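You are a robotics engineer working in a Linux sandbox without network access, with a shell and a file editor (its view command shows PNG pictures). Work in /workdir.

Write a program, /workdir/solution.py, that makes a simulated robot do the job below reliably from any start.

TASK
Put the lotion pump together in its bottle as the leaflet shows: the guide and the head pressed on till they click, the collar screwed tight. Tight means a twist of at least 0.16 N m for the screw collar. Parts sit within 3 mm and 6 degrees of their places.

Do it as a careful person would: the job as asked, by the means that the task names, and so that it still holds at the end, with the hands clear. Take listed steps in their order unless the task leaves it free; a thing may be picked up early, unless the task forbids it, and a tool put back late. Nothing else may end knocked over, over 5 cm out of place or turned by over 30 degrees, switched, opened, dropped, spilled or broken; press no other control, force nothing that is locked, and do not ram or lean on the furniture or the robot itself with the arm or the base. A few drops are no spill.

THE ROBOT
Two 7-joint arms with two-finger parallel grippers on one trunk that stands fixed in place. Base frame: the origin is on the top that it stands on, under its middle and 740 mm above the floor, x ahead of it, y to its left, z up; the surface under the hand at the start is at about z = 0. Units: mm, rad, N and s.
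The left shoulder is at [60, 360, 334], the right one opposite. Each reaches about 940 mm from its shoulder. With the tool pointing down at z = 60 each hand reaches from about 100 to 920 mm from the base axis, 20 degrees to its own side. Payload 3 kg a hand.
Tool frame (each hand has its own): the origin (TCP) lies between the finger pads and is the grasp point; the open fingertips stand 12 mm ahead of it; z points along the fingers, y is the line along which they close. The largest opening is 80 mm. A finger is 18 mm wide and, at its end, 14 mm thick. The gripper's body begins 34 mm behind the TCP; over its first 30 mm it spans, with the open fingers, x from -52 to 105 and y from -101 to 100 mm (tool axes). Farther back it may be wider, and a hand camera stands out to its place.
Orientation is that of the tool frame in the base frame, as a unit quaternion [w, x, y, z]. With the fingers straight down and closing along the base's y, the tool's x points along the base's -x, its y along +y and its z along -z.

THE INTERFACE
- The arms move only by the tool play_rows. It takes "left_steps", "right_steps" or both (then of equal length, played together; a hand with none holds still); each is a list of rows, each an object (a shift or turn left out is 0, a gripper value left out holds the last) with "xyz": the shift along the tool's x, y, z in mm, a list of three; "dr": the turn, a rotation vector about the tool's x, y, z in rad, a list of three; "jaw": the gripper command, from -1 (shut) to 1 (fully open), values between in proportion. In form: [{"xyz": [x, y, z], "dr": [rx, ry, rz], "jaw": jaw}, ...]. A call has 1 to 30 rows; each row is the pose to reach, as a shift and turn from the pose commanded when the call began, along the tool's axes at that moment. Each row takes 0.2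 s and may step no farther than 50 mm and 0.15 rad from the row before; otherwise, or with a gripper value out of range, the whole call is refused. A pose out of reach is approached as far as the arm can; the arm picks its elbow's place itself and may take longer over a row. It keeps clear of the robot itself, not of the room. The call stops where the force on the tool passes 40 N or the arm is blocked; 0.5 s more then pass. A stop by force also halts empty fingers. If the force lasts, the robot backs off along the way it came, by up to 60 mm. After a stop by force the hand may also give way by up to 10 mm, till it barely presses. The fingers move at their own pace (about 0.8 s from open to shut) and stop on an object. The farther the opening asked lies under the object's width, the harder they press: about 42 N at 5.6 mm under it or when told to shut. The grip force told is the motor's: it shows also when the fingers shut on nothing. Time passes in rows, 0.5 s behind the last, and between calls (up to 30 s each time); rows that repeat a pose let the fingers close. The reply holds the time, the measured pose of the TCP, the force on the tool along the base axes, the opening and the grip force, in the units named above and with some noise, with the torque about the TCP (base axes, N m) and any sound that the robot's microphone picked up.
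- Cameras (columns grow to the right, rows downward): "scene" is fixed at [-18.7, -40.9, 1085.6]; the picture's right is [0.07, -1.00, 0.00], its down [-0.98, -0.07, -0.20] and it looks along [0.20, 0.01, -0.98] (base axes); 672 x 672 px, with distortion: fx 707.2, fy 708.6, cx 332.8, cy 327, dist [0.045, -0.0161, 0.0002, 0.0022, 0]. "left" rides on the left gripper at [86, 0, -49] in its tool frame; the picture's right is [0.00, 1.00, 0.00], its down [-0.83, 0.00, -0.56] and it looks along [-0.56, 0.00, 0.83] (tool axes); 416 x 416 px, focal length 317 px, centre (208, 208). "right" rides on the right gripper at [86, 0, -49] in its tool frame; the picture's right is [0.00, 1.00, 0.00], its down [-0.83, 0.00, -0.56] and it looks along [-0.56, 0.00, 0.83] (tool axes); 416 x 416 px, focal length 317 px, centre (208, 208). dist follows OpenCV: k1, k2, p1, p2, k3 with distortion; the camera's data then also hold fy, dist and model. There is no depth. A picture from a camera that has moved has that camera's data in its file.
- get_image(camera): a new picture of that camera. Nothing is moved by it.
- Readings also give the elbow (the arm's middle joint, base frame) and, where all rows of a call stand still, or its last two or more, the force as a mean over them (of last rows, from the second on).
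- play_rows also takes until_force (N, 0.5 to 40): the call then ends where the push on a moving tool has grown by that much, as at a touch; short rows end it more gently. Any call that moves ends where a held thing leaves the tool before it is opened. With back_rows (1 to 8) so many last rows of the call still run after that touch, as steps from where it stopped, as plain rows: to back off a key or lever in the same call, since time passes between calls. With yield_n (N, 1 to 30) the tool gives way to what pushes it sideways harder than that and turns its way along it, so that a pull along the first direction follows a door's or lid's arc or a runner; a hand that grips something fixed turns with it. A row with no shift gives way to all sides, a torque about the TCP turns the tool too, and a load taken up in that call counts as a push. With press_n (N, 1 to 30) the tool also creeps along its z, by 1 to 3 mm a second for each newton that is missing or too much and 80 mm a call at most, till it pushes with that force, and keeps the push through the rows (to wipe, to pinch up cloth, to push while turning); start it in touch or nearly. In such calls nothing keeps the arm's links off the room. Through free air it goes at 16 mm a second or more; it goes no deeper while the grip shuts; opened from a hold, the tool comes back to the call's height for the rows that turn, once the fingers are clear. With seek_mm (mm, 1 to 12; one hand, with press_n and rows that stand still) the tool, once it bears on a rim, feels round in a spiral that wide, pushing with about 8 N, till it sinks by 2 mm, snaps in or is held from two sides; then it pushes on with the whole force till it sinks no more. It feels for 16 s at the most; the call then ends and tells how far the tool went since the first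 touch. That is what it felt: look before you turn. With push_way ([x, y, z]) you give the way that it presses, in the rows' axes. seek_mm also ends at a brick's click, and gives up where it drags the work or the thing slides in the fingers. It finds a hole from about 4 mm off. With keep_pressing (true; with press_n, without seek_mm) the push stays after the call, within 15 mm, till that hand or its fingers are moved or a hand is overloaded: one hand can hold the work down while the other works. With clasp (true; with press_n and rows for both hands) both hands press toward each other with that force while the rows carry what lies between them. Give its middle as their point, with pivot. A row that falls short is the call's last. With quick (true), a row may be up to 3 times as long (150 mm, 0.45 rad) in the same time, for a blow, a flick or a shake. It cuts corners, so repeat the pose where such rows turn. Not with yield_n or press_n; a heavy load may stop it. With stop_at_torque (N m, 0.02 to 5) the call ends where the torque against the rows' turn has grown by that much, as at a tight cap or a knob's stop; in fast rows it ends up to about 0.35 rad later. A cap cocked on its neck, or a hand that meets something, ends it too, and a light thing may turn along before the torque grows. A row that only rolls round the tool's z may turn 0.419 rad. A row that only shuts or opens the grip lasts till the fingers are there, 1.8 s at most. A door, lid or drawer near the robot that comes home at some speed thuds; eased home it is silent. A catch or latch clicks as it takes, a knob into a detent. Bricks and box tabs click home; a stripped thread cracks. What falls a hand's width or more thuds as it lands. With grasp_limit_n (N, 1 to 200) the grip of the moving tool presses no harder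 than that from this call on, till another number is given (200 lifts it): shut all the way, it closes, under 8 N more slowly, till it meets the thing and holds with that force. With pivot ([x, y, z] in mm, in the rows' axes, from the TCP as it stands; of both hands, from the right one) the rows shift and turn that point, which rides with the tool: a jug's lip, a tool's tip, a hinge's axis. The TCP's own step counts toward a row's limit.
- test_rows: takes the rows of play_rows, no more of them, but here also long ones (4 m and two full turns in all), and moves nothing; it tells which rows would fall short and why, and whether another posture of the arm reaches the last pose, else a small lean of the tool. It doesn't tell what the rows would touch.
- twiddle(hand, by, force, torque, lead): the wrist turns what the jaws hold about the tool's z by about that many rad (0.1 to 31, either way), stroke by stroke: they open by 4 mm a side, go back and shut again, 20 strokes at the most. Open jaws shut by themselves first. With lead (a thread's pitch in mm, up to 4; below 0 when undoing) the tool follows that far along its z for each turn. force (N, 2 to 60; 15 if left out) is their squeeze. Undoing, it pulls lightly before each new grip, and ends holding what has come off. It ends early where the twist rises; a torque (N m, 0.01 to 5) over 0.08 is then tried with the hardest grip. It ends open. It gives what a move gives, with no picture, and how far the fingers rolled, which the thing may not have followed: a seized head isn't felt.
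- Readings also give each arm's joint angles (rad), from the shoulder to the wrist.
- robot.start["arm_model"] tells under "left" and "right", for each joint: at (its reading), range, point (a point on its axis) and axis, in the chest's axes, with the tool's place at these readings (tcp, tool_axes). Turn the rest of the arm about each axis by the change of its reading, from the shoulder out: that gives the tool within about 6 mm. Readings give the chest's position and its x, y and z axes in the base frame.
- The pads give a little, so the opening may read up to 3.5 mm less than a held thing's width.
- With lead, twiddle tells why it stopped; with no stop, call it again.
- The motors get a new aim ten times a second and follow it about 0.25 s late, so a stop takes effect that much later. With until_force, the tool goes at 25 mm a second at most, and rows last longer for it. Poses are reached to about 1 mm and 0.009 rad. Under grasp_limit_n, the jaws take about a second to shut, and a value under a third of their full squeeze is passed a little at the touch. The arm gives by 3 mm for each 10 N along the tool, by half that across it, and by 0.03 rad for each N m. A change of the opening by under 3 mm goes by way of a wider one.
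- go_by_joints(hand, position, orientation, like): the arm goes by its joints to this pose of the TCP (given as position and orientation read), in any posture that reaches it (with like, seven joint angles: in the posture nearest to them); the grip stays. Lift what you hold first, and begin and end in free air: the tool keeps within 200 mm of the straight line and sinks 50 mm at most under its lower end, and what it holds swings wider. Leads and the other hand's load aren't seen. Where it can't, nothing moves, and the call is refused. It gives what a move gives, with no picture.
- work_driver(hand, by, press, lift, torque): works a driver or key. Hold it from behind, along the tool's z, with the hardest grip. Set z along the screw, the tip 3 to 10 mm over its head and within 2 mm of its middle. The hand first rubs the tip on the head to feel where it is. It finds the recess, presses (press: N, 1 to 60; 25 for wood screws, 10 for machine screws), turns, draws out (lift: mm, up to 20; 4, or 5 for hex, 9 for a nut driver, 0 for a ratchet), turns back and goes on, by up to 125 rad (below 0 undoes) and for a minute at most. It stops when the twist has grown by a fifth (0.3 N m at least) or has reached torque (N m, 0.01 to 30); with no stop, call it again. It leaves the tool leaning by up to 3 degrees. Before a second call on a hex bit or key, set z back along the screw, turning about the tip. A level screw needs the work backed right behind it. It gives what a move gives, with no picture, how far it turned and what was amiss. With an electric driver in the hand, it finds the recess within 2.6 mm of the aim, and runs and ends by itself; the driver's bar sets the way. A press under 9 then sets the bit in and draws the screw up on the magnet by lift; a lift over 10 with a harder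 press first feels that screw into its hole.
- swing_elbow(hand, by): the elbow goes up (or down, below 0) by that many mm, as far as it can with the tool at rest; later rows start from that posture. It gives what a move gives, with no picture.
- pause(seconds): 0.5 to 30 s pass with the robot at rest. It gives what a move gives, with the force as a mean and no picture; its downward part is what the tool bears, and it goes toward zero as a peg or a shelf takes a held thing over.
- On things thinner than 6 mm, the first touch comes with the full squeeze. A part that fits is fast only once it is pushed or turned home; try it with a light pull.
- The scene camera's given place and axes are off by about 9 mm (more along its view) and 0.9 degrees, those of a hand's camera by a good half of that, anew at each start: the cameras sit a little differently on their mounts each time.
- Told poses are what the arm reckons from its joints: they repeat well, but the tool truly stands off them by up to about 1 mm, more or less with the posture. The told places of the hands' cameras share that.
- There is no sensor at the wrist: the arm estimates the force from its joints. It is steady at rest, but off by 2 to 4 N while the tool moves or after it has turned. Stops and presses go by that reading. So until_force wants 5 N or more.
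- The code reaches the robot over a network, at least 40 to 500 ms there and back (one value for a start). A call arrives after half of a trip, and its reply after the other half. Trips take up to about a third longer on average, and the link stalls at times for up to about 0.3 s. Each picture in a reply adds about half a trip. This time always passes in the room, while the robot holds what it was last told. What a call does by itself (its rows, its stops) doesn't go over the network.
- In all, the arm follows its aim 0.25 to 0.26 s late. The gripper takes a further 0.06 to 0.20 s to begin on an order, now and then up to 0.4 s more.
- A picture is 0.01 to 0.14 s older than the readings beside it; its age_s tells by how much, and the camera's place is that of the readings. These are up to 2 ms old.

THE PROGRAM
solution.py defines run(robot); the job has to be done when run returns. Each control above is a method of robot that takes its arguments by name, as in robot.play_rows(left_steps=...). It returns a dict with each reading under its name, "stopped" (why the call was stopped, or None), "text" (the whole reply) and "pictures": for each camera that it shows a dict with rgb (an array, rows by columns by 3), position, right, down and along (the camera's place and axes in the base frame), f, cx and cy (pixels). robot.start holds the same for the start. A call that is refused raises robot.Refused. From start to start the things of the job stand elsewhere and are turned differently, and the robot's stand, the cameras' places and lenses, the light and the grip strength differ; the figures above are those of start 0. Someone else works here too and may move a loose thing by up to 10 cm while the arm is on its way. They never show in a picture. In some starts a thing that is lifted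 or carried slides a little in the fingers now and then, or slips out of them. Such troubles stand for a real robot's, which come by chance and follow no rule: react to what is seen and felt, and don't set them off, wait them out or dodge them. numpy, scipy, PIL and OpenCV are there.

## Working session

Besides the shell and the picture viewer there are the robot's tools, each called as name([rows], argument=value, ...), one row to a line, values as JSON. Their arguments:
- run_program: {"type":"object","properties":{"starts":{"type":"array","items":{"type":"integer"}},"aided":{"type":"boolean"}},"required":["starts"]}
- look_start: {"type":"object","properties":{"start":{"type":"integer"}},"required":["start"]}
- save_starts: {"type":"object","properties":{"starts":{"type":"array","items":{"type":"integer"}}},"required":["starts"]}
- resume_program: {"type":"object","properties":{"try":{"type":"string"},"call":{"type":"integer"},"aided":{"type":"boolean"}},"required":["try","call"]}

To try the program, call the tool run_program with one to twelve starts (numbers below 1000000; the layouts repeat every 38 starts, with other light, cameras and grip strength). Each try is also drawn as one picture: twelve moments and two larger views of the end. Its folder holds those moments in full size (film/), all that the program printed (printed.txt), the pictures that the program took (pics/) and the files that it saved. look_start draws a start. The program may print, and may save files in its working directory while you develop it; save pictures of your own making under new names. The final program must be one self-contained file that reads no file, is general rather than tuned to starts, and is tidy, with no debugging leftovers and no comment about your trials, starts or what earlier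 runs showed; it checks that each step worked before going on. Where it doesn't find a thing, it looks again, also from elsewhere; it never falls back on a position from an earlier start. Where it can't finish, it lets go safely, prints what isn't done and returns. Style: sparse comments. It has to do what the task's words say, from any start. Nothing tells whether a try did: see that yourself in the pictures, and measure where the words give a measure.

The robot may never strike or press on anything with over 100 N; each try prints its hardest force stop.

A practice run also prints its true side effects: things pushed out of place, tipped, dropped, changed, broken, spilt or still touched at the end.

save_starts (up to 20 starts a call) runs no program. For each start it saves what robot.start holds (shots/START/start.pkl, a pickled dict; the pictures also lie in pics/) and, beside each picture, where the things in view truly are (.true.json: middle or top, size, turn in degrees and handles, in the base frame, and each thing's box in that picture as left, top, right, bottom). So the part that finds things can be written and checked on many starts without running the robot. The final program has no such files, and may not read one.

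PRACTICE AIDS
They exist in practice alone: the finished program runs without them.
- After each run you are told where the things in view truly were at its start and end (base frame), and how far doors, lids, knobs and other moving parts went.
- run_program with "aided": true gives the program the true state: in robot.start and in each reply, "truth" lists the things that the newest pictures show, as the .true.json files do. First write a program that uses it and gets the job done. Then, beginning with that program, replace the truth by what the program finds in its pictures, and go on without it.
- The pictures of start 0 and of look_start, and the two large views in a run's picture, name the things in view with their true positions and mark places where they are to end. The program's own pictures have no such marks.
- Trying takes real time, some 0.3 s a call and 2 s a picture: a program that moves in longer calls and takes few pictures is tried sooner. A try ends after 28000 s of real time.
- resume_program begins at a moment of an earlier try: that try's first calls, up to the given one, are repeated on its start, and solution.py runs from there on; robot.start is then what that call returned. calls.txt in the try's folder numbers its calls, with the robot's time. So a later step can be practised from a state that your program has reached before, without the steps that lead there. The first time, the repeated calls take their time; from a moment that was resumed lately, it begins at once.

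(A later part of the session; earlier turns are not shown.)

```bash
cd /workdir; cat src/40_view.py src/50_scene.py src/55_calibrate.py src/80_grasp.py
```

```text
# Seeing

CAMERA = pose(np.transpose([[0, 1, 0], [-0.827, 0, -0.5622], [-0.5622, 0, 0.827]]), (85.9, 0, -48.7))

PAD_EDGES = [((7.4, 1.5, 10.1), (7.5, 9, 10.15)), ((9.3, 9.33, 8.3), (9.3, 9.39, -5.1)), ((7.8, 7.96, -6.8), (-8.2, 7.96, -6.8)),
             ((-8.7, 1.5, -6.1), (-8.7, 7.5, -6.2)), ((9.1, 2, -6.3), (9.1, 8, -6.3))]


def blurred(image, sigma):
    return cv2.GaussianBlur(image, (0, 0), sigma)


def slope_of(image):
    return cv2.Scharr(image, -1, 1, 0) + 1j * cv2.Scharr(image, -1, 0, 1)


def morphed(image, operation, size):
    return cv2.morphologyEx(image, operation, cv2.getStructuringElement(cv2.MORPH_ELLIPSE, (size, size)))


def ramp(values, low, high):
    return np.clip((values - low) / (high - low), 0, 1)


def finger_solids(opening):
    one = [box(-9.5, 9.5, -0.5, 15, -6.5, 12.5), box(-11, 11, 8, 24, -14, -4), box(-12, 12, 14, 34, -40, -12)]
    return [solid for side in (0, np.pi) for solid in placed(pose(about(2, side)) @ shift(y=opening / 2), one)]


def finger_shape(opening):
    edges = [np.add(ends, (0, opening / 2, 0)) * (1, side, 1) for ends in PAD_EDGES for side in (1, -1)]
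    return Shape([cylinder(1, 0, 1)], [rod(*ends, count=8) for ends in edges], {})


def nudged(T, x, centre):
    """The poses T shifted by x[:3] and turned by x[3:] about their own point `centre`."""
    R = turn(np.reshape(x, (-1, 6))[:, 3:]).reshape(np.shape(x)[:-1] + (3, 3)) @ T[..., :3, :3]
    return pose(R, T[..., :3, 3] + (T[..., :3, :3] - R) @ centre + x[..., :3])


class View:
    """One picture from a hand camera, as maps of edge direction and of colour."""

    def __init__(self, arm, picture, opening):
        self.arm, self.opening, self.rgb = arm, opening, np.asarray(picture['rgb'])
        axes = Rotation.from_matrix(np.transpose([picture[key] for key in ('right', 'down', 'along')]))
        self.tool = pose(axes.as_matrix(), picture['position']) @ inv(CAMERA)
        self.focus, self.centre = picture['f'], complex(picture['cx'] - 0.5, picture['cy'] - 0.5)
        mixed = self.rgb @ np.float32([[1, 0.9, 0.5], [1, -0.9, 0.5], [1, 0, -1]])
        slope = slope_of(blurred(mixed, 0.75) - blurred(mixed, 3.5))
        slope /= np.median(np.abs(slope[::3, ::3]), (0, 1)) + 12
        energy = (np.abs(slope) ** 2).sum(-1)
        self.maps = {(0, False): (slope ** 2).sum(-1) / (3 * blurred(energy, 2) + 7)}
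        self.hand = placed(self.tool, finger_solids(opening))
        self.shade([])

    @property
    def T(self):
        return self.tool @ self.arm.mount

    def from_hand(self):
        """The same picture, placed in the tool's frame."""
        view = copy.copy(self)
        view.tool = pose()
        view.shade(finger_solids(self.opening))
        return view

    def edges(self, blur=0, shiny=False):
        """Edge strength, about 1 on a clear edge, with twice the angle of its normal as the phase."""
        if (blur, shiny) not in self.maps:
            if blur:
                sharp = self.edges(0, shiny) * float(np.hypot(1, blur / 0.8))
                soft = blurred(np.dstack([sharp.real, sharp.imag]), blur)
                if blur > 2:
                    soft = cv2.resize(soft, None, fx=0.5, fy=0.5)
                self.maps[blur, shiny] = soft[..., 0] + 1j * soft[..., 1]
            else:
                self.maps[blur, shiny] = 0.7 * self.edges() + slope_of(blurred(np.float32(self.tone('glinting')), 1)) ** 2 / 170
        return self.maps[blur, shiny]

    def tone(self, name):
        if name not in self.maps:
            logs = np.log(blurred(self.rgb.astype(np.float32), 0.7) + 8)
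            red, yellow, light = logs[..., 0] - logs[..., 1], logs[..., 1] - logs[..., 2], logs.mean(-1)
            grey = np.hypot(red, yellow) < max(0.25, np.quantile(np.hypot(red, yellow), 0.05))
            red, yellow = red - np.median(red[grey]), yellow - np.median(yellow[grey])
            around = cv2.medianBlur((light * 45).astype(np.uint8), 181) / np.float32(45)
            glints = morphed(morphed(logs[..., 1:].mean(-1), cv2.MORPH_TOPHAT, 7), cv2.MORPH_CLOSE, 11)
            clear = self.edges() * ramp(np.abs(self.edges(1)), 0.2, 0.45)
            edgy = blurred(np.abs(clear), 4)
            curved = edgy - np.hypot(blurred(clear.real, 4), blurred(clear.imag, 4))
            tones = {'green': ramp(-red, 0.12, 0.25) * ramp(yellow, -0.06, 0.02),
                     'blue': ramp(-red, 0.1, 0.25) * ramp(-yellow, 0.1, 0.25),
                     'orange': ramp(red, 0.36, 0.55) * ramp(yellow, 0.1, 0.3),
                     'wood': ramp(red, 0.08, 0.18) * ramp(yellow, 0.15, 0.3),
                     'dark': ramp(around - light, 0.25, 0.6) * ramp(np.hypot(red, yellow), 0.3, 0.15),
                     'glinting': ramp(glints - np.median(glints), 0.04, 0.25), 'edgy': ramp(edgy + 2 * curved, 0.03, 0.3)}
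            self.maps.update({key: value.astype(np.float16) for key, value in tones.items()})
        return self.maps[name]

    def pixel(self, points):
        return self.centre + self.focus * (points[..., 0] + 1j * points[..., 1]) / np.maximum(points[..., 2], 1)

    def at(self, image, pixels):
        scale = image.shape[0] / self.rgb.shape[0]
        rows, columns = (((v + 0.5) * scale).clip(0, n - 1).astype(int) for v, n in zip((pixels.imag, pixels.real), image.shape))
        return image[rows, columns]

    def rays(self):
        rows, columns = np.mgrid[1.5:self.rgb.shape[0]:4, 1.5:self.rgb.shape[1]:4]
        return np.dstack([columns - self.centre.real, rows - self.centre.imag, 0 * rows + self.focus]) / self.focus @ self.T[:3, :3].T

    def shade(self, solids, ignored=()):
        """Notes how far the camera sees before the solids are in the way, and blanks out the ignored ones."""
        self.depth = first_hit(solids, self.T[:3, 3], self.rays(), 0.5)
        self.depth[np.isfinite(first_hit(ignored, self.T[:3, 3], self.rays(), 3))] = -np.inf
        self.depth[[0, -1]] = self.depth[:, [0, -1]] = -np.inf

    def sees(self, points, pixels):
        return (points[..., 2] > 20) & (points[..., 2] < self.at(self.depth, pixels) + 5)

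    def trace(self, shape, local):
        """The outline for poses in the camera's frame: its points, pixels, normals and visible lengths."""
        turned, origin = np.swapaxes(local[:, :3, :3], 1, 2).astype(np.float32), local[:, None, :3, 3].astype(np.float32)
        eyes = -(turned * origin).sum(-1)
        _, first, group = np.unique(np.round(unit(eyes - shape.middle) * 9) @ [1, 32, 1024], True, True)
        points, along = (v.astype(np.float32)[group] for v in shape.outline(eyes[first]))
        there = points @ turned + origin
        pixels = self.pixel(there)
        step = 10 * (self.pixel(there + 0.1 * along @ turned) - pixels)
        length = np.abs(step)
        return points, pixels, 1j * step / (length + 1e-6), length * self.sees(there, pixels)

    def ranges(self, shape, poses):
        """How far ahead each pose lies; 0 where it is out of the picture."""
        middle = apply(inv(self.T), shape.centre(poses))
        ahead = middle[..., 2]
        return ahead * (ahead > 30) * (np.abs(middle[..., :2]).max(-1) < ahead * self.centre.real / self.focus + shape.size)


def match(shape, poses, views, blur=0, strict=0):
    """For each pose, how many pixels of its outline lie within about `blur` mm of edges, and how many are in view.

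    Strictness discounts edges that all run one way."""
    found, total = np.zeros((2, len(poses)))
    for view in views:
        ranges = view.ranges(shape, poses)
        shown = np.nonzero(ranges)[0]
        for first in range(0, len(shown), 800):
            near = shown[first:first + 800]
            level = round(2 * np.log2(np.clip(blur * view.focus / np.median(ranges[shown]), 1, 8)))
            _, pixels, normals, lengths = view.trace(shape, inv(view.T) @ poses[near])
            phases = normals.conj() ** 2
            edges = (view.at(view.edges(2 ** (level / 2), shape.shiny), pixels) * phases).real.clip(-0.3, 0.8) / 0.8
            hits, length = (lengths * edges).sum(-1), lengths.sum(-1)
            found[near] += hits - strict * np.abs((lengths * phases * (edges - (hits / (length + 1))[:, None])).sum(-1))
            total[near] += length
    return found, total


def climb(merit, starts, centre, spread, blurs, tries=60):
    """Random search round each start with shrinking steps, dropping the poorer starts; the best come first."""
    chance = np.random.default_rng(0)
    for k, blur in enumerate(blurs):
        steps = chance.normal(size=(len(starts), tries, 6)) * spread * 0.65 ** k
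        steps[:, 0] = 0
        trials = nudged(starts[:, None], steps, centre)
        merits = merit(trials.reshape(-1, 4, 4), blur).reshape(len(starts), -1)
        order = np.argsort(-merits.max(1))[:max(4, int(0.75 * len(starts)))]
        starts = trials[order, merits.argmax(1)[order]]
    return starts


def settle(sights, spread, reaches=(2.5, 1.5, 1, 1)):
    """Least squares for the x that lays the outlines sights(x) on the edges; x is expected within the spread."""
    free = np.diag(spread)[np.nonzero(spread)]
    x = np.zeros(len(free))
    offsets = np.linspace(-5, 5, 31)
    for reach in reaches:
        aims = []
        for view, shape, local, trust in sights(x @ free):
            points, pixels, normals, lengths = (v[0] for v in view.trace(shape, local[None]))
            line = pixels[:, None] + offsets * normals[:, None]
            edge = map_coordinates(view.edges(0, shape.shiny), [line.imag, line.real], order=1)
            edge = np.maximum((edge * normals[:, None].conj() ** 2).real, 1e-3) ** 2
            near = edge * np.exp(-0.5 * (offsets / reach) ** 2)
            edge *= np.abs(offsets - offsets[near.argmax(1), None]) < 1.5
            aims.append((view, points, (line * edge).sum(1) / edge.sum(1), normals.conj() * np.sqrt(trust * lengths * near.max(1))))

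        def misses(x):
            return np.concatenate([((view.pixel(apply(sight[2], points)) - aim) * weight).real
                                   for (view, points, aim, weight), sight in zip(aims, sights(x @ free))] + [x])

        here = misses(x)
        slopes = np.transpose([misses(x + step) - here for step in 1e-3 * np.eye(len(x))]) * 1e3
        x -= np.linalg.lstsq(slopes, here)[0]
    return x @ free

# Finding things

GRID = np.dstack(np.meshgrid(np.arange(-60, 721, 4), np.arange(-720, 721, 4), 0, indexing='ij')).astype(np.float32)
FIXTURES = ('holder', 'large board', 'small board', 'leaflet')


def tint(shape, poses, views):
    """For each pose, the share of its spots that show their colour."""
    votes, count = np.zeros((2, len(poses)))
    for view, (tone, spots) in itertools.product(views, shape.spots.items()):
        there = carried(inv(view.T) @ poses, spots)
        pixels = view.pixel(there)
        seen = view.sees(there, pixels) / len(spots)
        votes += (seen * view.at(view.tone(tone), pixels)).sum(-1)
        count += seen.sum(-1)
    return votes / (count + 0.3)


def merit_of(shape, views, strict=0):
    def merit(poses, blur):
        found, total = match(shape, poses, views, blur, strict)
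        return found * (0.3 + tint(shape, poses, views)) if shape.shiny else found - 0.2 * total
    return merit


def fitted(shape, start, views, spread):
    spread = np.array(spread)
    T = climb(merit_of(shape, views), np.array([start] * 2), shape.middle, spread, max(spread) * 0.6 ** np.arange(5))[0]
    T = eased(shape, T, views, spread)
    if not shape.period:
        T[:3, :3] = turn_onto(start[:3, 2], T[:3, 2]) @ start[:3, :3]
    return T


def eased(shape, T, views, spread):
    x = settle(lambda x: [(view, shape, inv(view.T) @ nudged(T, x, shape.middle), 0.2) for view in views], spread)
    return nudged(T, x, shape.middle)


def varied(shape, poses, count, crowd=1):
    """The first poses, with no more than `crowd` of them at one place."""
    centres, kept = shape.centre(poses), []
    for k, centre in enumerate(centres):
        if len(kept) < count and (norm(centres[kept] - centre) < 15).sum() < crowd:
            kept.append(k)
    return poses[kept]


class Scene:
    """Where the things are, as far as they have been seen."""

    def __init__(self):
        self.where, self.barren = {}, []

    def solids(self, but=(), above=0):
        """The things' solids, without the fixtures' slabs that do not reach a given height."""
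        return [(T @ S, half, radius) for name, T in self.where.items() if name not in but
                for S, half, radius in SHAPES[name].solids if name not in FIXTURES or S[2, 3] + half[2] > above]

    def ground(self, points, name):
        slabs = [] if name in FIXTURES else [solid for solid in self.solids(set(SHAPES) - set(FIXTURES[:3])) if not solid[2]]
        return np.maximum(101 - first_hit(slabs, points * [1, 1, 0] + 100 * EZ, -EZ, -1), 0)

    def rested(self, name, poses):
        hull = carried(poses, SHAPES[name].hull)
        return pose(p=(self.ground(hull, name) - hull[..., 2]).max(-1)[..., None] * EZ) @ poses

    def shade(self, views, name, blank=False):
        solids = POST + ARM_BASES + self.solids([name], above=9.5)
        for view in views:
            view.shade([] if blank else view.hand + solids, view.hand + solids if blank else [])

    def guesses(self, name, views):
        """For each way that the thing can rest, poses at which the pictures agree on its colours."""
        shape, plans = SHAPES[name], {}
        ground = self.ground(GRID, name)

        def plan(tone, height):
            if (tone, height) not in plans:
                points, votes, count = GRID + np.float32((ground[..., None] + height) * EZ), 0, 0.7
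                for view in views:
                    there = carried(np.float32(inv(view.T)), points.reshape(-1, 3))
                    pixels = view.pixel(there)
                    seen = view.sees(there, pixels)
                    votes, count = votes + seen * np.float32(view.at(view.tone(tone), pixels)), count + seen
                plans[tone, height] = (votes / count * (count > 2)).reshape(ground.shape)
            return plans[tone, height]

        for turns in shape.postures():
            poses, scores = [], []
            for T in turns:
                score = np.mean([np.roll(plan(tone, 4 * z), (-x, -y), (0, 1)) for tone, spots in shape.spots.items()
                                 for x, y, z in np.round(apply(T, spots) / 4).astype(int)], 0)
                peaks = np.where(score >= maximum_filter(score, 3) - 0.2 / len(turns), score, 0).ravel()
                best = np.argsort(-peaks)[:30 + 600 // len(turns)]
                poses.append(pose(p=GRID.reshape(-1, 3)[best]) @ T)
                scores.append(peaks[best])
            scores = np.concatenate(scores)
            yield self.rested(name, np.concatenate(poses)[scores >= 0.3 * scores.max()])

    def around(self, name, T):
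        shape = SHAPES[name]
        steps = np.arange(-10, 11, 1.25 if shape.size < 10 else 2.5)
        places = pose(p=shape.centre(T) + list(itertools.product(steps, steps, [0])))
        return [self.rested(name, (places[:, None] @ turns).reshape(-1, 4, 4)) for turns in shape.postures()] + [T[None]]

    def search(self, name, views, near=None, blur=4.5):
        """Candidate poses of a thing and their likeness, the best first."""
        shape, candidates = SHAPES[name], []
        self.shade(views, name, blank=True)
        merit = merit_of(shape, views, strict=name not in FIXTURES)
        blurs = min(blur, shape.size / 4) * np.array([1, 1, 0.6, 0.6, 0.3, 0.3])
        lean = 0 if name in FIXTURES + ('ball',) else 0.08
        spread = np.array([1, 1, 0, 0, 0, 0]) * (2 + shape.size / 30) + [0, 0, 0, lean, lean, min(0.1, 6 / shape.size)]
        for poses in [*self.guesses(name, views), *([] if near is None else self.around(name, near))]:
            poses = varied(shape, poses[np.argsort(-self.likeness(name, poses, views, blurs[0]))], 20, crowd=5)
            candidates.append(climb(lambda P, blur: merit(self.rested(name, P), blur), poses, shape.middle, spread, blurs, 24))
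        poses = self.rested(name, np.concatenate(candidates))
        scores = self.likeness(name, poses, views) * (0.96 + 0.04 * poses[:, 2, 2])
        if near is not None:
            scores *= ramp(norm(shape.centre(poses) - shape.centre(near)), 400, 10)
        return poses[np.argsort(-scores)], -np.sort(-scores)

    def likeness(self, name, poses, views, blur=0):
        shape = SHAPES[name]
        found, total = match(shape, poses, views, blur, strict=1.3)
        score = found / (total + 4 * shape.size)
        if 'edgy' not in shape.spots:
            score *= ramp(tint(shape, poses, views), -0.05, 0.35)
        if name not in FIXTURES:
            others = self.solids([name], above=9.5) + POST + ARM_BASES
            score *= ramp(distance(others, carried(poses, np.vstack([shape.hull, shape.middle / 2]))).min(-1), -7, -2)
        for part, place in self.barren:
            score *= np.where((part == name) & (norm(shape.centre(poses) - place) < 12), 0.6, 1)
        return score

    def refine(self, name, T, views):
        """The pose near T that fits the pictures best, at a resting tilt if that fits about as well."""
        shape = SHAPES[name]
        self.shade(views, name)
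        free = np.array([2, 2, 2, 0.06, 0.06, 0.06])
        if name not in FIXTURES + ('ball',):
            T = fitted(shape, T, views, free)
        ups = np.concatenate([shape.rests[:, 2], shape.rests[:, 2] * [1, -1, 1]])
        if not shape.period:
            ups = norm(ups[:, :2])[:, None] * unit(T[2, :3] * [1, 1, 0]) + ups * EZ
        tilt = np.cross(T[:3, :3] @ ups[np.argmax(ups @ T[2, :3])], EZ)
        level = fitted(shape, self.rested(name, nudged(T, np.r_[ORIGIN, tilt], shape.middle)), views, free * [1, 1, 0.2, 0, 0, 0.5])
        merits = merit_of(shape, views)(np.array([level, T]), 0)
        return level if merits[0] > merits[1] * (0.8 + norm(tilt)) else T


def calibrate(views):
    """Finds how each camera sits on its hand, from its own fingers and from the holder and boards."""
    groups = {arm: [view for view in views if view.arm is arm] for arm in dict.fromkeys(view.arm for view in views)}
    pads = {arm: [(view, finger_shape(view.opening)) for view in own[:2] + own[-1:]] for arm, own in groups.items()}
    for arm in groups:
        arm.mount = climb(lambda M, blur: sum(match(shape, view.T @ inv(M), [view], blur)[0] for view, shape in pads[arm]),
                          np.array([CAMERA] * 6), ORIGIN, [6, 6, 6, 0, 0, 0], (1.3, 1.3, 1, 0.6, 0.6, 0, 0, 0), 150)[0]
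    scene = Scene()
    for names, blur in ((FIXTURES[:1], 9), (FIXTURES[:3], 6), (FIXTURES[:3], 4.5)):
        scene.where.clear()
        for name in names:
            scene.where[name] = scene.search(name, views, blur=blur)[0][0]
        Scene().shade(views, None)
        for arm, own in groups.items():
            def merit(M, blur):
                return sum(match(SHAPES[name], view.T @ M @ inv(view.tool) @ T, [view], blur)[0]
                           for view in own for name, T in scene.where.items())
            arm.mount = inv(climb(merit, inv([arm.mount] * 2), ORIGIN, np.r_[ORIGIN, [blur / 900] * 3], blur * 0.7 ** np.arange(5))[0])
    arms, things = list(groups), list(scene.where.items())
    starts = np.array([inv(arm.mount) for arm in arms] + [T for _, T in things] + [view.tool for view in views])
    pairs = [(i, k) for i, view in enumerate(views) for k, (name, T) in enumerate(things) if view.ranges(SHAPES[name], T)]

    def sights(x):
        cameras, places, tools = np.split(nudged(starts, x.reshape(-1, 6), ORIGIN), [len(arms), -len(views)])
        return ([(view, shape, camera, 0.2) for arm, camera in zip(arms, cameras) for view, shape in pads[arm]]
                + [(views[i], SHAPES[things[k][0]], cameras[arms.index(views[i].arm)] @ inv(tools[i]) @ places[k], 0.2)
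                   for i, k in pairs])

    spread = [2, 2, 2, 0.02, 0.02, 0.02] * len(arms) + [3, 3, 0, 0, 0, 0.02] * len(things) + [0.5, 0.5, 0.5, 0, 0, 0] * len(views)
    for arm, camera in zip(arms, nudged(starts, settle(sights, spread).reshape(-1, 6), ORIGIN)):
        arm.mount = inv(camera)


# Choosing a hold. A part goes onto another; its foot ends at `seat` and is let go at `release` above the table.
# `slack` is how far short of that it may stop. A grip is a width, its span along the axis and its number of sides.

Part = namedtuple('Part', 'onto seat release slack grips')
PARTS = {
    'bottle': Part('holder', 10, 10, 16, [(54, 50, 106, 2), (35, 114, 134, 24)]),
    'barrel': Part('bottle', 74, 75, 25, [(26, 73, 86, 24), (26, 20, 68, 24)]),
    'tube': Part('barrel', 18, 92, 1.5, [(20, 65, 76, 24), (9, 25, 64, 24)]),
    'ball': Part('barrel', 84, 160, 1.5, [(12, 3, 9, 24)]),
    'spring': Part('barrel', 94, 142, 9, [(18.5, 0, 40, 24)]),
    'plunger': Part('barrel', 134, 137, 14, [(12, 28, 62, 24), (20, 1, 12, 24)]),
    'guide': Part('plunger', 152, 152, 12, [(26, 8, 18, 24)]),
    'collar': Part('guide', 128, 137, 4, [(42.8, 0, 21, 24)]),
    'head': Part('plunger', 184, 184, 8, [(32, 15, 22, 24), (26, 0, 15, 24)]),
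}
Hold = namedtuple('Hold', 'cost arm posture grasp way lift width ends')
SPARE = 11


def attitude(T):
    """The cost of a tool's slant: best is a little lean with the camera up."""
    lean = np.arctan2(T[..., 2, 0], -T[..., 2, 2])
    return 0.25 * np.abs(lean - 0.3) + 0.15 * (lean < 0)


def grasps(name, T, solids, goal, goal_solids, grip, fineness):
    """Tool poses in the part's frame (a spin about its axis and the rest), the ways back from them, and their costs."""
    width, low, high, sides = grip
    lean, height, aside = grid(all_round(32) - np.pi, np.linspace(low - 10, high + 10, 31), np.arange(-4, 11, 2))
    G = pose(pointing(0, lean), np.c_[np.where(lean < 0, -aside, aside), 0 * aside, height])
    x, _, z = carried(inv(G), axis_spots(*np.arange(low + 0.25, high, 0.5))).T
    touch = 0.5 * ramp(np.maximum(np.abs(x), np.abs(z - 2)), 9.5, 7).sum(0)
    costs = 5 / (touch + 0.01) + attitude(goal @ G) + 0.03 * np.abs(aside) + 0.002 * (high - height)
    own = SHAPES[name].solids
    jaws, palm = np.vstack([fingers(width + 1), fingers(width + SPARE)]), PALM + [0, 0, 0, 2]
    hand = np.vstack([jaws, palm])
    fine = touch >= 3.5
    fine[fine] = (gap(own[:3], G[fine], hand) > 0) & (gap(goal_solids, goal @ G[fine], np.vstack([hand, fingers(width - 6)])) > 0.9)
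    yaw, k = grid(all_round(sides * fineness if sides > 2 else 2), np.nonzero(fine)[0])
    spins, G, lean, costs = pose(about(2, yaw)), G[k], lean[k], costs[k]
    for obstacles, spheres in ((TABLE, hand[::5]), (solids + placed(T, own[3:]), jaws), (solids, palm)):
        room = (distance(obstacles, carried(T @ spins @ G, spheres), 60) - spheres[:, 3]).min(-1)
        costs = costs + 0.4 * ramp(room, 6, 1) * (obstacles is not TABLE)
        spins, G, lean, yaw, costs = (v[room > 0.9] for v in (spins, G, lean, yaw, costs))
    order = np.argsort(costs)
    best = order[np.unique(np.c_[lean, yaw][order], True, axis=0)[1]]
    spins, G, costs = spins[best], G[best], costs[best]
    slants = np.linspace(-1.2, 1.2, 7)
    ways = about(1, slants) @ -EZ
    paths = (T @ spins @ G)[:, None, None] @ pose(p=ways[:, None] * [[10], [22], [35], [50]])
    room = np.minimum(gap(solids, paths, hand), 4 * gap(placed(T, own), paths, hand[len(jaws) // 2:]))
    costs = (costs + attitude(T @ spins @ G))[:, None] + 0.3 * np.abs(slants) + ramp(room[..., -1], 18, 6)
    costs[(room < [0.9, 1, 2, 6]).any(-1)] = np.inf
    fine = costs.min(1) < np.inf
    return spins[fine], G[fine], ways[costs.argmin(1)][fine], costs.min(1)[fine]


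def misfit(name, ends, seat):
    """The cost of a part's turn about its axis: the bottle must suit the pocket, the nozzle had best run along it."""
    if seat is None:
        heights = carried(ends, SHAPES[name].corners)[..., 2]
        return np.where(heights.min(-1) < -1, np.inf, heights.max(-1) / 15 * (name == 'head'))
    askew = np.abs(ends[..., :3, 0] @ seat[:3, 0]) < 0.999
    return np.where(askew, {'bottle': np.inf, 'head': 1.5}.get(name, 0), 0)


def choose_hold(rig, name, goals, rise, seat=None, fineness=1):
    """The cheapest way for either arm to take the part so that it can also bring it to one of the goals."""
    T, solids, holds = rig.scene.where[name], ROOM + rig.scene.solids([name]), []
    below = TABLE + rig.scene.solids(set(SHAPES) - set(rig.stack))
    lift = 8 + max(goals[0, 2, 3] + rise - 18 - T[2, 3], 0) * rig.stuck
    for grip in PARTS[name].grips:
        spins, G, ways, costs = grasps(name, T, solids, goals[0], TABLE if seat is None else below, grip, fineness)
        tools, tip = T @ spins @ G, fingers(grip[0] + SPARE)
        for tried in rig.tried:
            costs += 3 * ramp(norm(tools[:, :3, 3] - tried[:3, 3]) / 100 + norm(tools[:, :3, 1:3] - tried[:3, 1:3]).sum(-1), 1.2, 0)
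        paths = np.stack([shift(z=up) @ tools @ pose(p=back * ways) for up, back in ((0, 50), (0, 22), (0, 0), (lift, 0), (lift, 40))], 1)
        for arm in rig.arms:
            obstacles = rig.obstacles(arm, [name])
            postures, taking = arm.plan(paths, obstacles, tip, keep=2 + 3 * fineness)
            fine = np.nonzero(taking < np.inf)[0]
            if not len(fine):
                continue
            kinds, kind = np.unique(G[fine], return_inverse=True, axis=0)
            bringing = arm.plan(raised((goals @ kinds[:, None]).reshape(-1, 4, 4), rise, rise / 2, 0), obstacles, tip, keep=3)[1]
            ends = goals @ inv(spins[fine])[:, None]
            total = (costs + taking)[fine] + (bringing.reshape(len(kinds), -1)[kind] + misfit(name, ends, seat)).min(1)
            k = fine[total.argmin()]
            holds.append(Hold(total.min(), arm, postures[k], spins[k] @ G[k], ways[k], lift, grip[0], ends[total.argmin()]))
    best = min((hold for hold in holds if hold.cost < np.inf), key=lambda hold: hold.cost, default=None)
    return choose_hold(rig, name, goals, rise, seat, 3) if best is None and fineness == 1 else best


def squeezed(held):
    """A part's pose in the hand once the pads have centred it."""
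    axis, foot = held[:3, 2], held[:3, 3]
    level = unit(axis * [1, 0, 1])
    return pose(turn_onto(axis, level) @ held[:3, :3], (foot - axis * (foot @ axis)) * [1, 0, 1] + level * (foot @ axis))
```

```bash
cd /workdir; cat build.py dev/tail.py dev/lab.py dev/plan.py dev/why.py dev/ed.py dev/routes.py dev/gauge.py; ls runs | tail -30; df -h . | tail -1
```

```text
import sys,glob,base64,re
src='\n\n\n'.join(open(f).read().strip('\n') for f in sorted(glob.glob('/workdir/src/*.py')))+'\n'
src=re.sub(r'\n{4,}','\n\n\n',src)
if sys.argv[1:2]!=['clean']:
    state=[a for a in sys.argv[1:] if a.endswith('.pkl')]
    src+=open('/workdir/dev/model.py').read()+f"\nSTATE={base64.b64encode(open(state[0],'rb').read()) if state else None}\n"+open('/workdir/dev/tail.py').read()
    for a in sys.argv[1:]:
        if a.endswith('.py'): src+=open(a).read()
compile(src,'solution.py','exec')
open('/workdir/solution.py','w').write(src)


# ---- development tail
import pickle, time, traceback, base64
np.set_printoptions(precision=1, suppress=True, linewidth=220)
TRUE={'holder':'bottle holder','bottle':'oblong lotion bottle','barrel':'pump barrel','tube':'dip tube','ball':'steel valve ball','spring':'pump spring','plunger':'pump plunger','guide':'stem guide','collar':'screw collar','head':'pump head','leaflet':'lotion pump leaflet','small board':'small pump parts board','large board':'large pump parts board'}
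class Dev:
    n=0; depth=0; truth={}; views=[]; job=None; lines=[]; pics=0
def log(*a, out=False):
    j=Dev.job
    line=f"{Dev.n:4d} {j.reply['clock']:6.1f} "+'  '*Dev.depth+' '.join(str(x) for x in a)
    open('log.txt','a').write(line+'\n')
    if out: print(line)
def brief(x):
    if isinstance(x,Arm): return x.side
    if isinstance(x,Hold): return f'Hold({x.cost:.1f},{x.arm.side},w{x.width},at{x.grasp[:3,3]},z{x.grasp[:3,2].round(2).tolist()})'
    if isinstance(x,np.ndarray) and x.shape==(4,4): return f'T{x[:3,3]}tilt{np.degrees(np.arccos(x[2,2].clip(-1,1))):.1f}'
    if isinstance(x,np.ndarray) and x.size>8: return f'arr{x.shape}'
    if isinstance(x,View): return f'v{x.k}'
    if isinstance(x,(list,tuple)): return '['+','.join(brief(v) for v in x[:6])+']'
    if isinstance(x,(float,np.floating)): return f'{x:.2f}'
    return str(x)
def traced(cls,name,after=None,quiet=False):
    f=getattr(cls,name,None)
    if f is None: return
    def g(self,*a,**k):
        if not quiet: log(name,*[brief(v) for v in a])
        Dev.depth+=1
        try: r=f(self,*a,**k)
        except Trouble as t:
            if not getattr(t,'told',0): t.told=1; log('TROUBLE',name,t,out=True)
            raise
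        finally: Dev.depth-=1
        if r is not None or quiet: log('=',name,*([brief(v) for v in a] if quiet else []),'->',brief(r))
        if after: after(self,r,*a)
        return r
    setattr(cls,name,g)
def err(name,T):
    t=Dev.truth.get(TRUE[name])
    if not t: return ''
    h=apply(T,SHAPES[name].hull); c=(h.min(0)+h.max(0))/2
    if name=='head': c=apply(T,[20.5,0,12])
    return f"{name} err{c-np.array(t['centre'])} z{t['foot_top_z']} age{Dev.n-t['n']}"
_call=Rig.call
def call(self,name,**k):
    Dev.n+=1
    try: r=_call(self,name,**k)
    except Trouble as t:
        if 'refused' in str(t): Dev.n-=1; log('REFUSED',str(t)[:200])
        raise
    for t in r.get('truth') or []:
        if name=='get_image': Dev.truth[t['name']]={**t,'n':Dev.n}
    if name=='play_rows':
        arm=self.arms['right_steps' in k]; rows=k[arm.side+'_steps']
        log('.',arm.side[0],len(rows),'jaw' if 'jaw' in rows[0] else '',{a:b for a,b in k.items() if 'steps' not in a} or '',arm.T[:3,3],'F',arm.read('ft_force'),'M',arm.read('torque').round(2).tolist(),'o',arm.opening,(r['stopped'] or '').replace('stopped in ','STOP ').replace(': the force on the tool changed by as much',' F')[:45],r.get('heard') or '','SHORT '+[l for l in r['text'].splitlines() if 'short' in l][0][-90:] if 'short' in r['text'] else '')
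    elif name=='test_rows': log('test',r['text'][:150])
    elif name!='get_image':
        arm=self.arms[k.get('hand')=='right']
        log('.',name,arm.side[0],arm.T[:3,3],'dq',round(np.abs(arm.q-k['like']).max(),3) if 'like' in k else '','o',arm.opening,r['stopped'] or '',r.get('heard') or '')
    if r.get('heard'): log('HEARD',r['heard'],out='snap' not in str(r['heard']))
    return r
Rig.call=call
_look=Rig.look
def look(self,arm):
    v=_look(self,arm); v.k=Dev.pics; Dev.pics+=1
    Dev.views.append(dict(side=arm.side,pic={k:x for k,x in self.reply['pictures'][arm.side].items()},opening=arm.opening,q=arm.q,n=Dev.n,part=arm.part,held=arm.held,where=dict(self.scene.where),stack=list(self.stack),truth=self.reply.get('truth')))
    log('look',f'v{v.k}')
    return v
Rig.look=look
def after_survey(self,r,*a):
    for n,T in self.scene.where.items(): log('   ',n,brief(T),err(n,T))
def after_aim(self,r,arm,*a):
    log('   ',err(arm.part,arm.T@arm.held),'|',err(PARTS[arm.part].onto,self.scene.where[PARTS[arm.part].onto]),'held',brief(arm.held))
traced(Rig,'survey',after_survey); traced(Rig,'inspect'); traced(Rig,'locate',lambda s,r,n:log('   ',err(n,s.scene.where[n])))
traced(Job,'take_aim',after_aim)
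for n in 'pick hover set_down let_go feed press insert screw recover finish release withdraw put_away'.split(): traced(Job,n)
traced(Job,'verify',lambda s,r,*a:log('VER',a[0],brief(list(s.note)))); traced(Job,'tighten',lambda s,r,*a:log('TWIST',s.note.round(2).tolist(),'turned',round(s.turned,1)))
for n in 'gauge still_there find_stack lower seated'.split(): traced(Job,n,quiet=True)
traced(Job,'fetch')
_fetch=Job.fetch
def fetch(self,name,*a):
    pickle.dump(dict(where=self.scene.where,stack=self.stack,leads=self.leads,mounts=[a.mount for a in self.arms],busy=self.busy and self.busy.side,surveys=self.surveys),open(f'state_{Dev.n}_{name}.pkl','wb'))
    return _fetch(self,name,*a)
Job.fetch=fetch
_init=Rig.__init__
def init(self,robot):
    if 'arm_model' not in robot.start: robot.start['arm_model']=MODEL; robot.start.setdefault('chest position',[0,0,334])
    if 'left_position' not in robot.start: robot.start.update(robot.pause(seconds=0.5)); Dev.n+=1
    Dev.job=self; _init(self,robot)
    if STATE:
        s=pickle.loads(base64.b64decode(STATE))
        self.scene.where,self.stack,self.leads,self.surveys=s['where'],s['stack'],s['leads'],s['surveys']
        for a,m in zip(self.arms,s['mounts']):
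            a.mount=m
            if a.side==s['busy']: self.busy=a
        self.wake=lambda:None
        def once(): del self.survey
        self.survey=once
Rig.__init__=init
_run=run
def run(robot):
    t=time.time()
    try: _run(robot)
    except Exception: print(traceback.format_exc()[-900:])
    finally:
        for v in Dev.views: v['pic']['rgb']=cv2.imencode('.png',np.asarray(v['pic']['rgb']))[1]
        pickle.dump((Dev.views,[a.mount for a in Dev.job.arms]),open('views.pkl','wb'))
        log('END',Dev.job.stack[-1],f'{time.time()-t:.0f}s real',Dev.pics,'pics',out=True)

_print=print
def print(*a):
    if not str(a[0]).startswith('Setback'): _print(*a)
import sys,pickle,glob,time
sys.path.insert(0,'/workdir/dev')
from mont import mont
for f in sorted(glob.glob('/workdir/src/*.py')): exec(compile(open(f).read(),f,'exec'))
np.set_printoptions(precision=2,suppress=True,linewidth=200)
TRUE={'holder':'bottle holder','bottle':'oblong lotion bottle','barrel':'pump barrel','tube':'dip tube','ball':'steel valve ball','spring':'pump spring','plunger':'pump plunger','guide':'stem guide','collar':'screw collar','head':'pump head','leaflet':'lotion pump leaflet','small board':'small pump parts board','large board':'large pump parts board'}
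SETS=[0,1,2,3,4,5,6,7,8,9,10,11,13,14,15,16,20,23,26,27,30,31,33,36,100,103]
class FakeArm:
    def __init__(s,side): s.side=side; s.mount=CAMERA.copy()
def load(s,cal=True):
    raw,truth=pickle.load(open(f'/workdir/data/{s}.pkl','rb'))
    arms={h:FakeArm(h) for h in('left','right')}
    if cal:
        try:
            for h,m in pickle.load(open(f'/workdir/data/mount{s}.pkl','rb')).items(): arms[h].mount=m
        except FileNotFoundError: pass
    views=[]
    for x in raw:
        v=View(arms[x['side']],x['pic'],x['opening']); v.tag=x['tag']; v.truth={t['name']:t for t in x.get('truth') or []}; v.q=x.get('q'); views.append(v)
    first=dict(truth)
    for v in views[::-1]: first.update(v.truth)
    return arms,views,first
def true_pose(n,t):
    c=np.array(t['centre']); y=np.radians(t['yaw']); z=t['foot_top_z'][0]
    if n=='leaflet': return pose(about(2,y+np.pi/2),[c[0],c[1],0])@shift(-96.5)
    T=pose(about(2,y),[c[0],c[1],z])
    return T@shift(-20.5) if n=='head' else T
def draw(v,items,crop=None,size=416,gain=True):
    """items: (shape, world pose); crop: (centre3d, radius mm)"""
    im=v.rgb[...,::-1].astype(np.float32)
    c=v.centre; k=size/416
    if crop is not None:
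        p=apply(inv(v.T),crop[0]); c=v.pixel(p); k=size/(2*crop[1]*v.focus/max(p[2],20))
    M=np.array([[k,0,size/2-k*c.real],[0,k,size/2-k*c.imag]])
    im=cv2.warpAffine(im,M,(size,size),flags=cv2.INTER_CUBIC)
    im=(255*(im/max(np.quantile(im,0.99),30)).clip(0,1)**0.7).astype(np.uint8).copy()
    for i,(sh,T) in enumerate(items):
        _,px,n,l=(a[0] for a in v.trace(sh,(inv(v.T)@T)[None]))
        for p,nn,ll in zip(px,n,l):
            if ll>0:
                q=(p-c)*k+size/2*(1+1j); d=nn*1j*min(ll*k*0.25,4)
                cv2.line(im,(int((q-d).real*16),int((q-d).imag*16)),(int((q+d).real*16),int((q+d).imag*16)),[(0,0,255),(255,0,255),(0,255,255)][i%3],1,cv2.LINE_AA,4)
    return im
def label(im,t):
    cv2.putText(im,str(t),(3,14),0,0.45,(0,255,0),1,cv2.LINE_AA); return im
def load_run(name):
    d=glob.glob(f'/workdir/runs/{name}*')[0] if '_' not in name else f'/workdir/runs/{name.replace("_","_start")}'
    raw,mounts=pickle.load(open(d+'/views.pkl','rb'))
    arms={h:FakeArm(h) for h in('left','right')}
    for a,m in zip(arms.values(),mounts): a.mount=m
    class Lazy(dict):
        def __missing__(s,k):
            x=raw[k]; v=View(arms[x['side']],{**x['pic'],'rgb':cv2.imdecode(x['pic']['rgb'],1)},x['opening'])
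            v.k,v.n,v.where,v.stack,v.part,v.held,v.q=k,x['n'],x['where'],x['stack'],x['part'],x['held'],x['q']; v.truth={t['name']:t for t in x['truth'] or []}
            if v.part: v.hand+=placed(v.tool@v.held,SHAPES[v.part].solids)
            s[k]=v; return v
    V=Lazy(); V.raw=raw; V.dir=d
    return V
exec(open('/workdir/dev/lab.py').read())
class R_:
    Refused=ZeroDivisionError
def anyhold(job,name,direct=True):
    h=None; tag=''
    if direct:
        goals,rise=job.goals(name); h=choose_hold(job,name,goals,rise+18,job.seat(name))
    for i,R in enumerate((np.eye(3),about(1,np.pi/2),about(1,-np.pi/2))):
        if not h: h=choose_hold(job,name,job.rest_goals(name,R),45); tag=f'*DOWN{i}*'
    return h,tag
for a in sys.argv[1:]:
    s,*only=a.split(':')
    r=R_(); r.start=pickle.load(open(f'/workdir/shots/{s}/start.pkl','rb')); job=Job(r); W=job.scene.where=pickle.load(open(f'/workdir/data/ref{s}.pkl','rb')); out=[]; t=time.time()
    for name in PARTS:
        T=W[name]=job.scene.rested(name,W[name])
        if not SHAPES[name].period: W[name]=T@pose(about(2,-np.arctan2(T[2,0],T[2,1]+1e-3)))
    W0=dict(W)
    for name in PARTS:
        T=W[name]
        if not only or name in only:
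            h,tag=anyhold(job,name)
            if not h:
                st=job.stack; job.scene.where,job.stack=W0,['holder']; h,tag=anyhold(job,name,False); tag+='EARLY'; job.scene.where,job.stack=W,st
            if h:
                G=h.grasp; lean=np.arctan2(G[2,0],-G[2,2])
                if only or tag or h.cost>2 or T[2,2]<.7: out.append(f"{name[:3]}{'L'*int(T[2,2]<.7)}{tag} {h.arm.side[0]}{h.width} {h.cost:.1f}/{lean:.1f}/{h.way[0]:.1f}")
            else: out.append(f'**{name} NONE**')
        W[name]=job.seat(name); job.stack.append(name)
    print(s,' '.join(out),f'{time.time()-t:.0f}s',flush=True)
exec(open('/workdir/dev/lab.py').read())
class R_:
    Refused=ZeroDivisionError
for a in sys.argv[1:]:
    s,target=a.split(':')
    r=R_(); r.start=pickle.load(open(f'/workdir/shots/0/start.pkl','rb')); job=Job(r)
    if '_' in s:
        target,k=(target+'@-1').split('@')[:2]; x=load_run(s).raw[int(k)]; W=job.scene.where=x['where']; job.stack=x['stack']; name=target; T=W[name]
    else:
        W=job.scene.where=pickle.load(open(f'/workdir/data/ref{s}.pkl','rb'))
        for name in PARTS:
            if name==target: break
            W[name]=job.seat(name); job.stack.append(name)
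        T=job.scene.rested(name,W[name])
    if not SHAPES[name].period: T=W[name]=T@pose(about(2,-np.arctan2(T[2,0],T[2,1]+1e-3)))
    print('=====',s,name,T[:3,3],T[:3,2],'holder',W['holder'][:3,3], {n:round(float(distance(placed(X,SHAPES[n].solids),apply(T,SHAPES[name].hull)).min()),1) for n,X in W.items() if n!=name and distance(placed(X,SHAPES[n].solids),apply(T,SHAPES[name].hull)).min()<60})
    goals,rise=job.goals(name); solids=ROOM+job.scene.solids([name]); below=TABLE+job.scene.solids(set(SHAPES)-set(job.stack))
    for grip in PARTS[name].grips:
        spins,G,ways,costs=grasps(name,T,solids,shift(z=500),TABLE,grip,3)
        print(grip,'grasps',len(G),'table only',len(grasps(name,T,TABLE,shift(z=500),TABLE,grip,3)[0]))
        if not len(G): continue
        tools=T@spins@G; tip=fingers(grip[0]+SPARE)
        if len(G)<8:
            for t in tools: print('   ',t[:3,3],t[:3,2],t[:3,0])
        paths = np.stack([shift(z=lift) @ tools @ pose(p=back * ways) for lift, back in ((0, 50), (0, 22), (0, 0), (8, 0), (8, 40))], 1)
        for arm in job.arms:
            ob=job.obstacles(arm,[name])
            q,i=arm.chain.postures(tools); ok=arm.strain(q)<4; cl=arm.clearance(q,ob,tip)>0.7
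            print('  ',arm.side,'ik',len(set(i)),'unstrained',len(set(i[ok])),'clear',len(set(i[ok&cl])),'path',[int((arm.plan(paths[:,:k],ob,tip)[1]<9).sum()) for k in range(1,6)],
                  'bring',int((arm.plan(raised((goals@np.unique(G,axis=0)[:,None]).reshape(-1,4,4),rise+18,rise/2,0),ob,tip,keep=3)[1]<9).sum()))
class F:
    def __init__(s,n):
        import glob; s.p=(glob.glob(f'/workdir/src/{n}*.py') or [n])[0]; s.s=open(s.p).read()
    def __enter__(s): return s
    def __exit__(s,t,*a):
        if t is None: open(s.p,'w').write(s.s)
    def rep(s,a,b,new):
        i=s.s.index(a); j=s.s.index(b,i+1) if b else len(s.s); s.s=s.s[:i]+new+s.s[j:]
    def sub(s,a,b):
        assert a in s.s,a
        s.s=s.s.replace(a,b)
exec(open('/workdir/dev/lab.py').read())
class R_:
    Refused=ZeroDivisionError
for a in sys.argv[1:]:
    r=R_(); r.start=pickle.load(open(f'/workdir/shots/0/start.pkl','rb')); job=Job(r); raw=load_run(a).raw; out=[]
    for k in range(17,len(raw)):
        x,y=raw[k-1],raw[k]; arm=job.arms[y['side']=='right']; q0=x['q'] if x['side']==y['side'] else arm.rest
        if abs(q0-y['q']).max()<0.5: continue
        job.scene.where=y['where']; arm.part=None
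        job.reply[arm.side+'_joint angles']=q0; job.reply[arm.side+'_opening']=y['opening']; t=time.time()
        try:
            p=[q0]+arm.route(y['q'],job.obstacles(arm,[x['part']])); L=np.vstack([arm.chain.tool(np.linspace(u,v,20))[:,:3,3] for u,v in zip(p,p[1:])])
            if time.time()-t>0.5: out.append(f'v{k} n{len(p)-1} len{norm(np.diff(L,axis=0)).sum():.0f} {time.time()-t:.1f}s')
        except Trouble: out.append(f'v{k} FAIL {time.time()-t:.0f}s {q0} {y["q"]} {arm.clearance(np.array([q0,y["q"]]),job.obstacles(arm),arm.tip)}')
    print(a,*out,sep=' | ')
exec(open('/workdir/dev/lab.py').read())
import re
rows=[]
nxt={'bottle':'barrel','plunger':'guide','guide':'collar','collar':'head'}
for d in sorted(glob.glob(f'runs/{sys.argv[1]}')):
    try: V=load_run(d[5:].replace('start',''))
    except FileNotFoundError: continue
    for m in re.finditer(r'verify (bottle|barrel|plunger|guide|collar|head)\n(?:.*\n)*?.*look v(\d+)',open(d+'/log.txt').read()):
        k=int(m[2]); views=[V[k],V[k+1]]; n=m[1]
        job=Job.__new__(Job); job.scene=Scene(); job.scene.where=dict(views[0].where)
        s,T=job.gauge(n,views,job.scene.where[n]); o=f'{s:.2f} {T[:3,3]-job.scene.where[n][:3,3]} {np.degrees(np.arccos(T[2,2])):.1f}'
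        a=nxt.get(n,'plunger')
        if n!='head': job.scene.where[a]=job.seat(a,137 if a=='collar' else None) if PARTS[a].onto!='guide' or n=='guide' else None; s,T=job.gauge(a,views,job.scene.where[a]); o+=f' | absent {a} {s:.2f} {T[2,3]-job.scene.where[a][2,3]:.0f}'
        rows.append((n,d.split('start')[1],o))
for r in sorted(rows): print(*r)
029_start0
030_start0
031_start0
032_start0
033_start0
034_start0
034_start1
034_start11
034_start12
034_start17
034_start18
034_start2
034_start21
034_start24
034_start3
034_start4
034_start8
035_start0
035_start11
035_start18
036_start12
036_start3
037_start10
037_start14
037_start2
037_start4
037_start6
037_start7
037_start8
037_start9
/dev/vda        252G  4.1G   78G   6% /
```

```bash
cd /workdir; ls runs/037_start8 runs/037_start8/film | head -40; grep -n "TROUBLE\|take_aim\|feed\|VER\|held" runs/037_start8/log.txt | head -30; python3 dev/gauge.py '03[67]_*'
```

```text
runs/037_start8:
calls.txt
film
film.png
log.txt
pics
printed.txt
solution.py
state_206_bottle.pkl
state_237_barrel.pkl
state_268_tube.pkl
state_300_ball.pkl
state_332_spring.pkl
state_361_plunger.pkl
state_395_guide.pkl
state_431_collar.pkl
state_45_bottle.pkl
state_505_head.pkl
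views.pkl

runs/037_start8/film:
00_0s.png
01_25s.png
02_62s.png
03_113s.png
04_140s.png
05_194s.png
06_239s.png
07_334s.png
08_418s.png
09_520s.png
10_715s.png
11_781s.png
87:  61  114.2   take_aim right
94:  66  117.5   = take_aim -> True
95:  66  117.5       bottle err[1.4 0.3 2.2] z[56.0, 190.0] age0 | holder err[ 0.7 -0.5  0.9] z[0.0, 38.0] age0 held T[-48.7  -0.6 117.3]tilt157.3
98:  68  121.0   feed right T[331.9  97.7 137.9]tilt157.3
136: 105  162.4   = feed -> False
141: 107  164.3   take_aim right
148: 112  167.7   = take_aim -> True
149: 112  167.7       bottle err[ 0.6  0.4 -2. ] z[53.0, 188.0] age0 | holder err[ 0.7 -0.4  1. ] z[0.0, 38.0] age0 held T[-50.1  -0.4 122.3]tilt157.7
152: 114  171.2   feed right T[331.5  97.6 143.2]tilt157.7
190: 151  213.7   = feed -> False
196: 154  217.0   take_aim right
203: 159  220.3   = take_aim -> True
204: 159  220.3       bottle err[ 1.4  1.5 -0.9] z[59.0, 193.0] age0 | holder err[ 0.6 -0.7  0.4] z[0.0, 38.0] age0 held T[-50.   -0.1 121.6]tilt157.2
207: 161  223.9   feed right T[332.1  98.2 141.9]tilt157.2
245: 198  266.4   = feed -> False
247: 199  267.7   TROUBLE insert the bottle would not go in
288: 223  305.0   take_aim right
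295: 228  308.3   = take_aim -> True
296: 228  308.3       bottle err[ 0.5 -0.9  1.6] z[56.0, 190.0] age0 | holder err[ 0.9 -0.3  0.5] z[0.0, 38.0] age0 held T[-47.4   0.4 115.8]tilt157.3
299: 230  311.9   feed right T[331.2  98.4 135.7]tilt157.3
301: 231  316.7   = feed -> True
312: 237  324.1 VER bottle [2.40,-0.22]
341: 254  346.8   take_aim right
348: 259  350.1   = take_aim -> True
349: 259  350.1       barrel err[ 1.  -0.4  0.9] z[160.0, 246.0] age0 | bottle err[ 0.4  0.1 -0.2] z[10.0, 144.0] age0 held T[-16.7   0.2  86.2]tilt169.4
352: 261  355.6   feed right T[333.   97.9 162.6]tilt169.4
354: 262  362.2   = feed -> True
365: 268  370.5 VER barrel [2.70,0.63]
397: 288  401.1   take_aim left
404: 293  404.7   = take_aim -> True
barrel 10 0.61 [-0.81  0.15  0.21] 1.2 | absent plunger 0.06 15
barrel 12 0.57 [-0.64 -0.49  0.25] 0.9 | absent plunger -0.03 2
barrel 14 0.69 [-1.01  0.2   0.37] 1.2 | absent plunger 0.08 66
barrel 2 0.63 [-0.65 -0.85 -0.69] 0.6 | absent plunger -0.02 5
barrel 3 0.55 [ 0.09  0.19 -0.51] 0.7 | absent plunger 0.00 -0
barrel 4 0.62 [-0.75  0.19 -0.81] 1.1 | absent plunger 0.10 -1
barrel 7 0.59 [-0.52  0.6   0.62] 0.8 | absent plunger 0.05 16
barrel 8 0.54 [0.3  2.05 0.63] 1.1 | absent plunger 0.08 67
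barrel 9 0.58 [ 0.52  0.57 -0.22] 1.0 | absent plunger 0.06 16
bottle 10 0.62 [-0.15 -0.07 -0.8 ] 0.5 | absent barrel 0.07 -1
bottle 12 0.51 [ 0.36 -0.22 -0.36] 0.3 | absent barrel 0.13 -1
bottle 14 0.56 [-0.17  0.52 -1.31] 0.3 | absent barrel 0.12 -1
bottle 2 0.58 [ 0.12 -0.74 -0.16] 0.2 | absent barrel 0.09 -1
bottle 3 0.48 [ 0.89 -0.74  0.05] 0.0 | absent barrel 0.06 -1
bottle 4 0.53 [-0.19  0.25 -0.45] 0.3 | absent barrel 0.12 -1
bottle 7 0.47 [ 0.58 -0.2  -1.16] 0.2 | absent barrel 0.11 -2
bottle 8 0.48 [ 0.88  0.45 -0.22] 0.1 | absent barrel 0.08 -1
bottle 9 0.62 [-0.42  0.1  -0.71] 0.4 | absent barrel 0.08 -1
collar 12 0.57 [-1.3   0.49 -1.33] 0.6 | absent head 0.19 58
collar 2 0.46 [ 0.47 -0.28 -2.35] 1.1 | absent head 0.06 1
collar 3 0.52 [-0.83  0.98 -2.42] 0.2 | absent head 0.26 55
collar 4 0.54 [-0.67 -0.43 -1.96] 0.9 | absent head 0.09 1
collar 7 0.46 [-0.27 -0.56 -2.16] 1.0 | absent head 0.00 65
collar 8 0.51 [-1.13  0.14 -2.31] 0.2 | absent head 0.04 2
guide 12 0.46 [ 1.03  0.49 -0.64] 0.8 | absent collar 0.08 -0
guide 2 0.56 [-0.97 -1.19 -1.9 ] 0.8 | absent collar 0.15 -0
guide 3 0.55 [ 0.45 -0.58 -1.21] 0.7 | absent collar 0.11 1
guide 4 0.52 [ 0.64 -0.36 -0.81] 1.1 | absent collar 0.11 11
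guide 7 0.51 [ 0.58  0.69 -1.01] 0.2 | absent collar 0.09 1
guide 8 0.62 [ 0.23  0.13 -1.43] 1.1 | absent collar 0.09 -0
guide 9 0.54 [ 0.92  0.18 -0.77] 0.7 | absent collar 0.09 1
head 12 0.51 [-0.01 -0.75 -1.31] 1.2
head 2 0.51 [-0.37 -0.88 -0.77] 0.6
head 3 0.48 [ 0.27 -1.02 -0.63] 0.5
head 4 0.52 [ 0.15 -0.4  -1.07] 0.5
head 7 0.60 [ 0.65 -0.7  -1.38] 0.2
head 8 0.54 [ 0.2   0.06 -2.3 ] 0.6
plunger 12 0.51 [ 2.02 -1.06 -1.35] 1.9 | absent guide 0.16 -1
plunger 2 0.45 [-0.2  -0.22 -2.01] 0.3 | absent guide 0.11 -1
plunger 3 0.43 [ 0.61 -0.05 -1.52] 0.8 | absent guide 0.13 1
plunger 4 0.45 [-0.01  0.4  -0.7 ] 0.7 | absent guide 0.17 -2
plunger 7 0.51 [ 0.94 -0.35 -1.17] 0.2 | absent guide 0.16 -1
plunger 8 0.56 [ 0.64  0.53 -1.97] 0.3 | absent guide 0.12 -0
plunger 9 0.55 [-0.39 -0.11 -0.86] 1.0 | absent guide 0.20 -1
```

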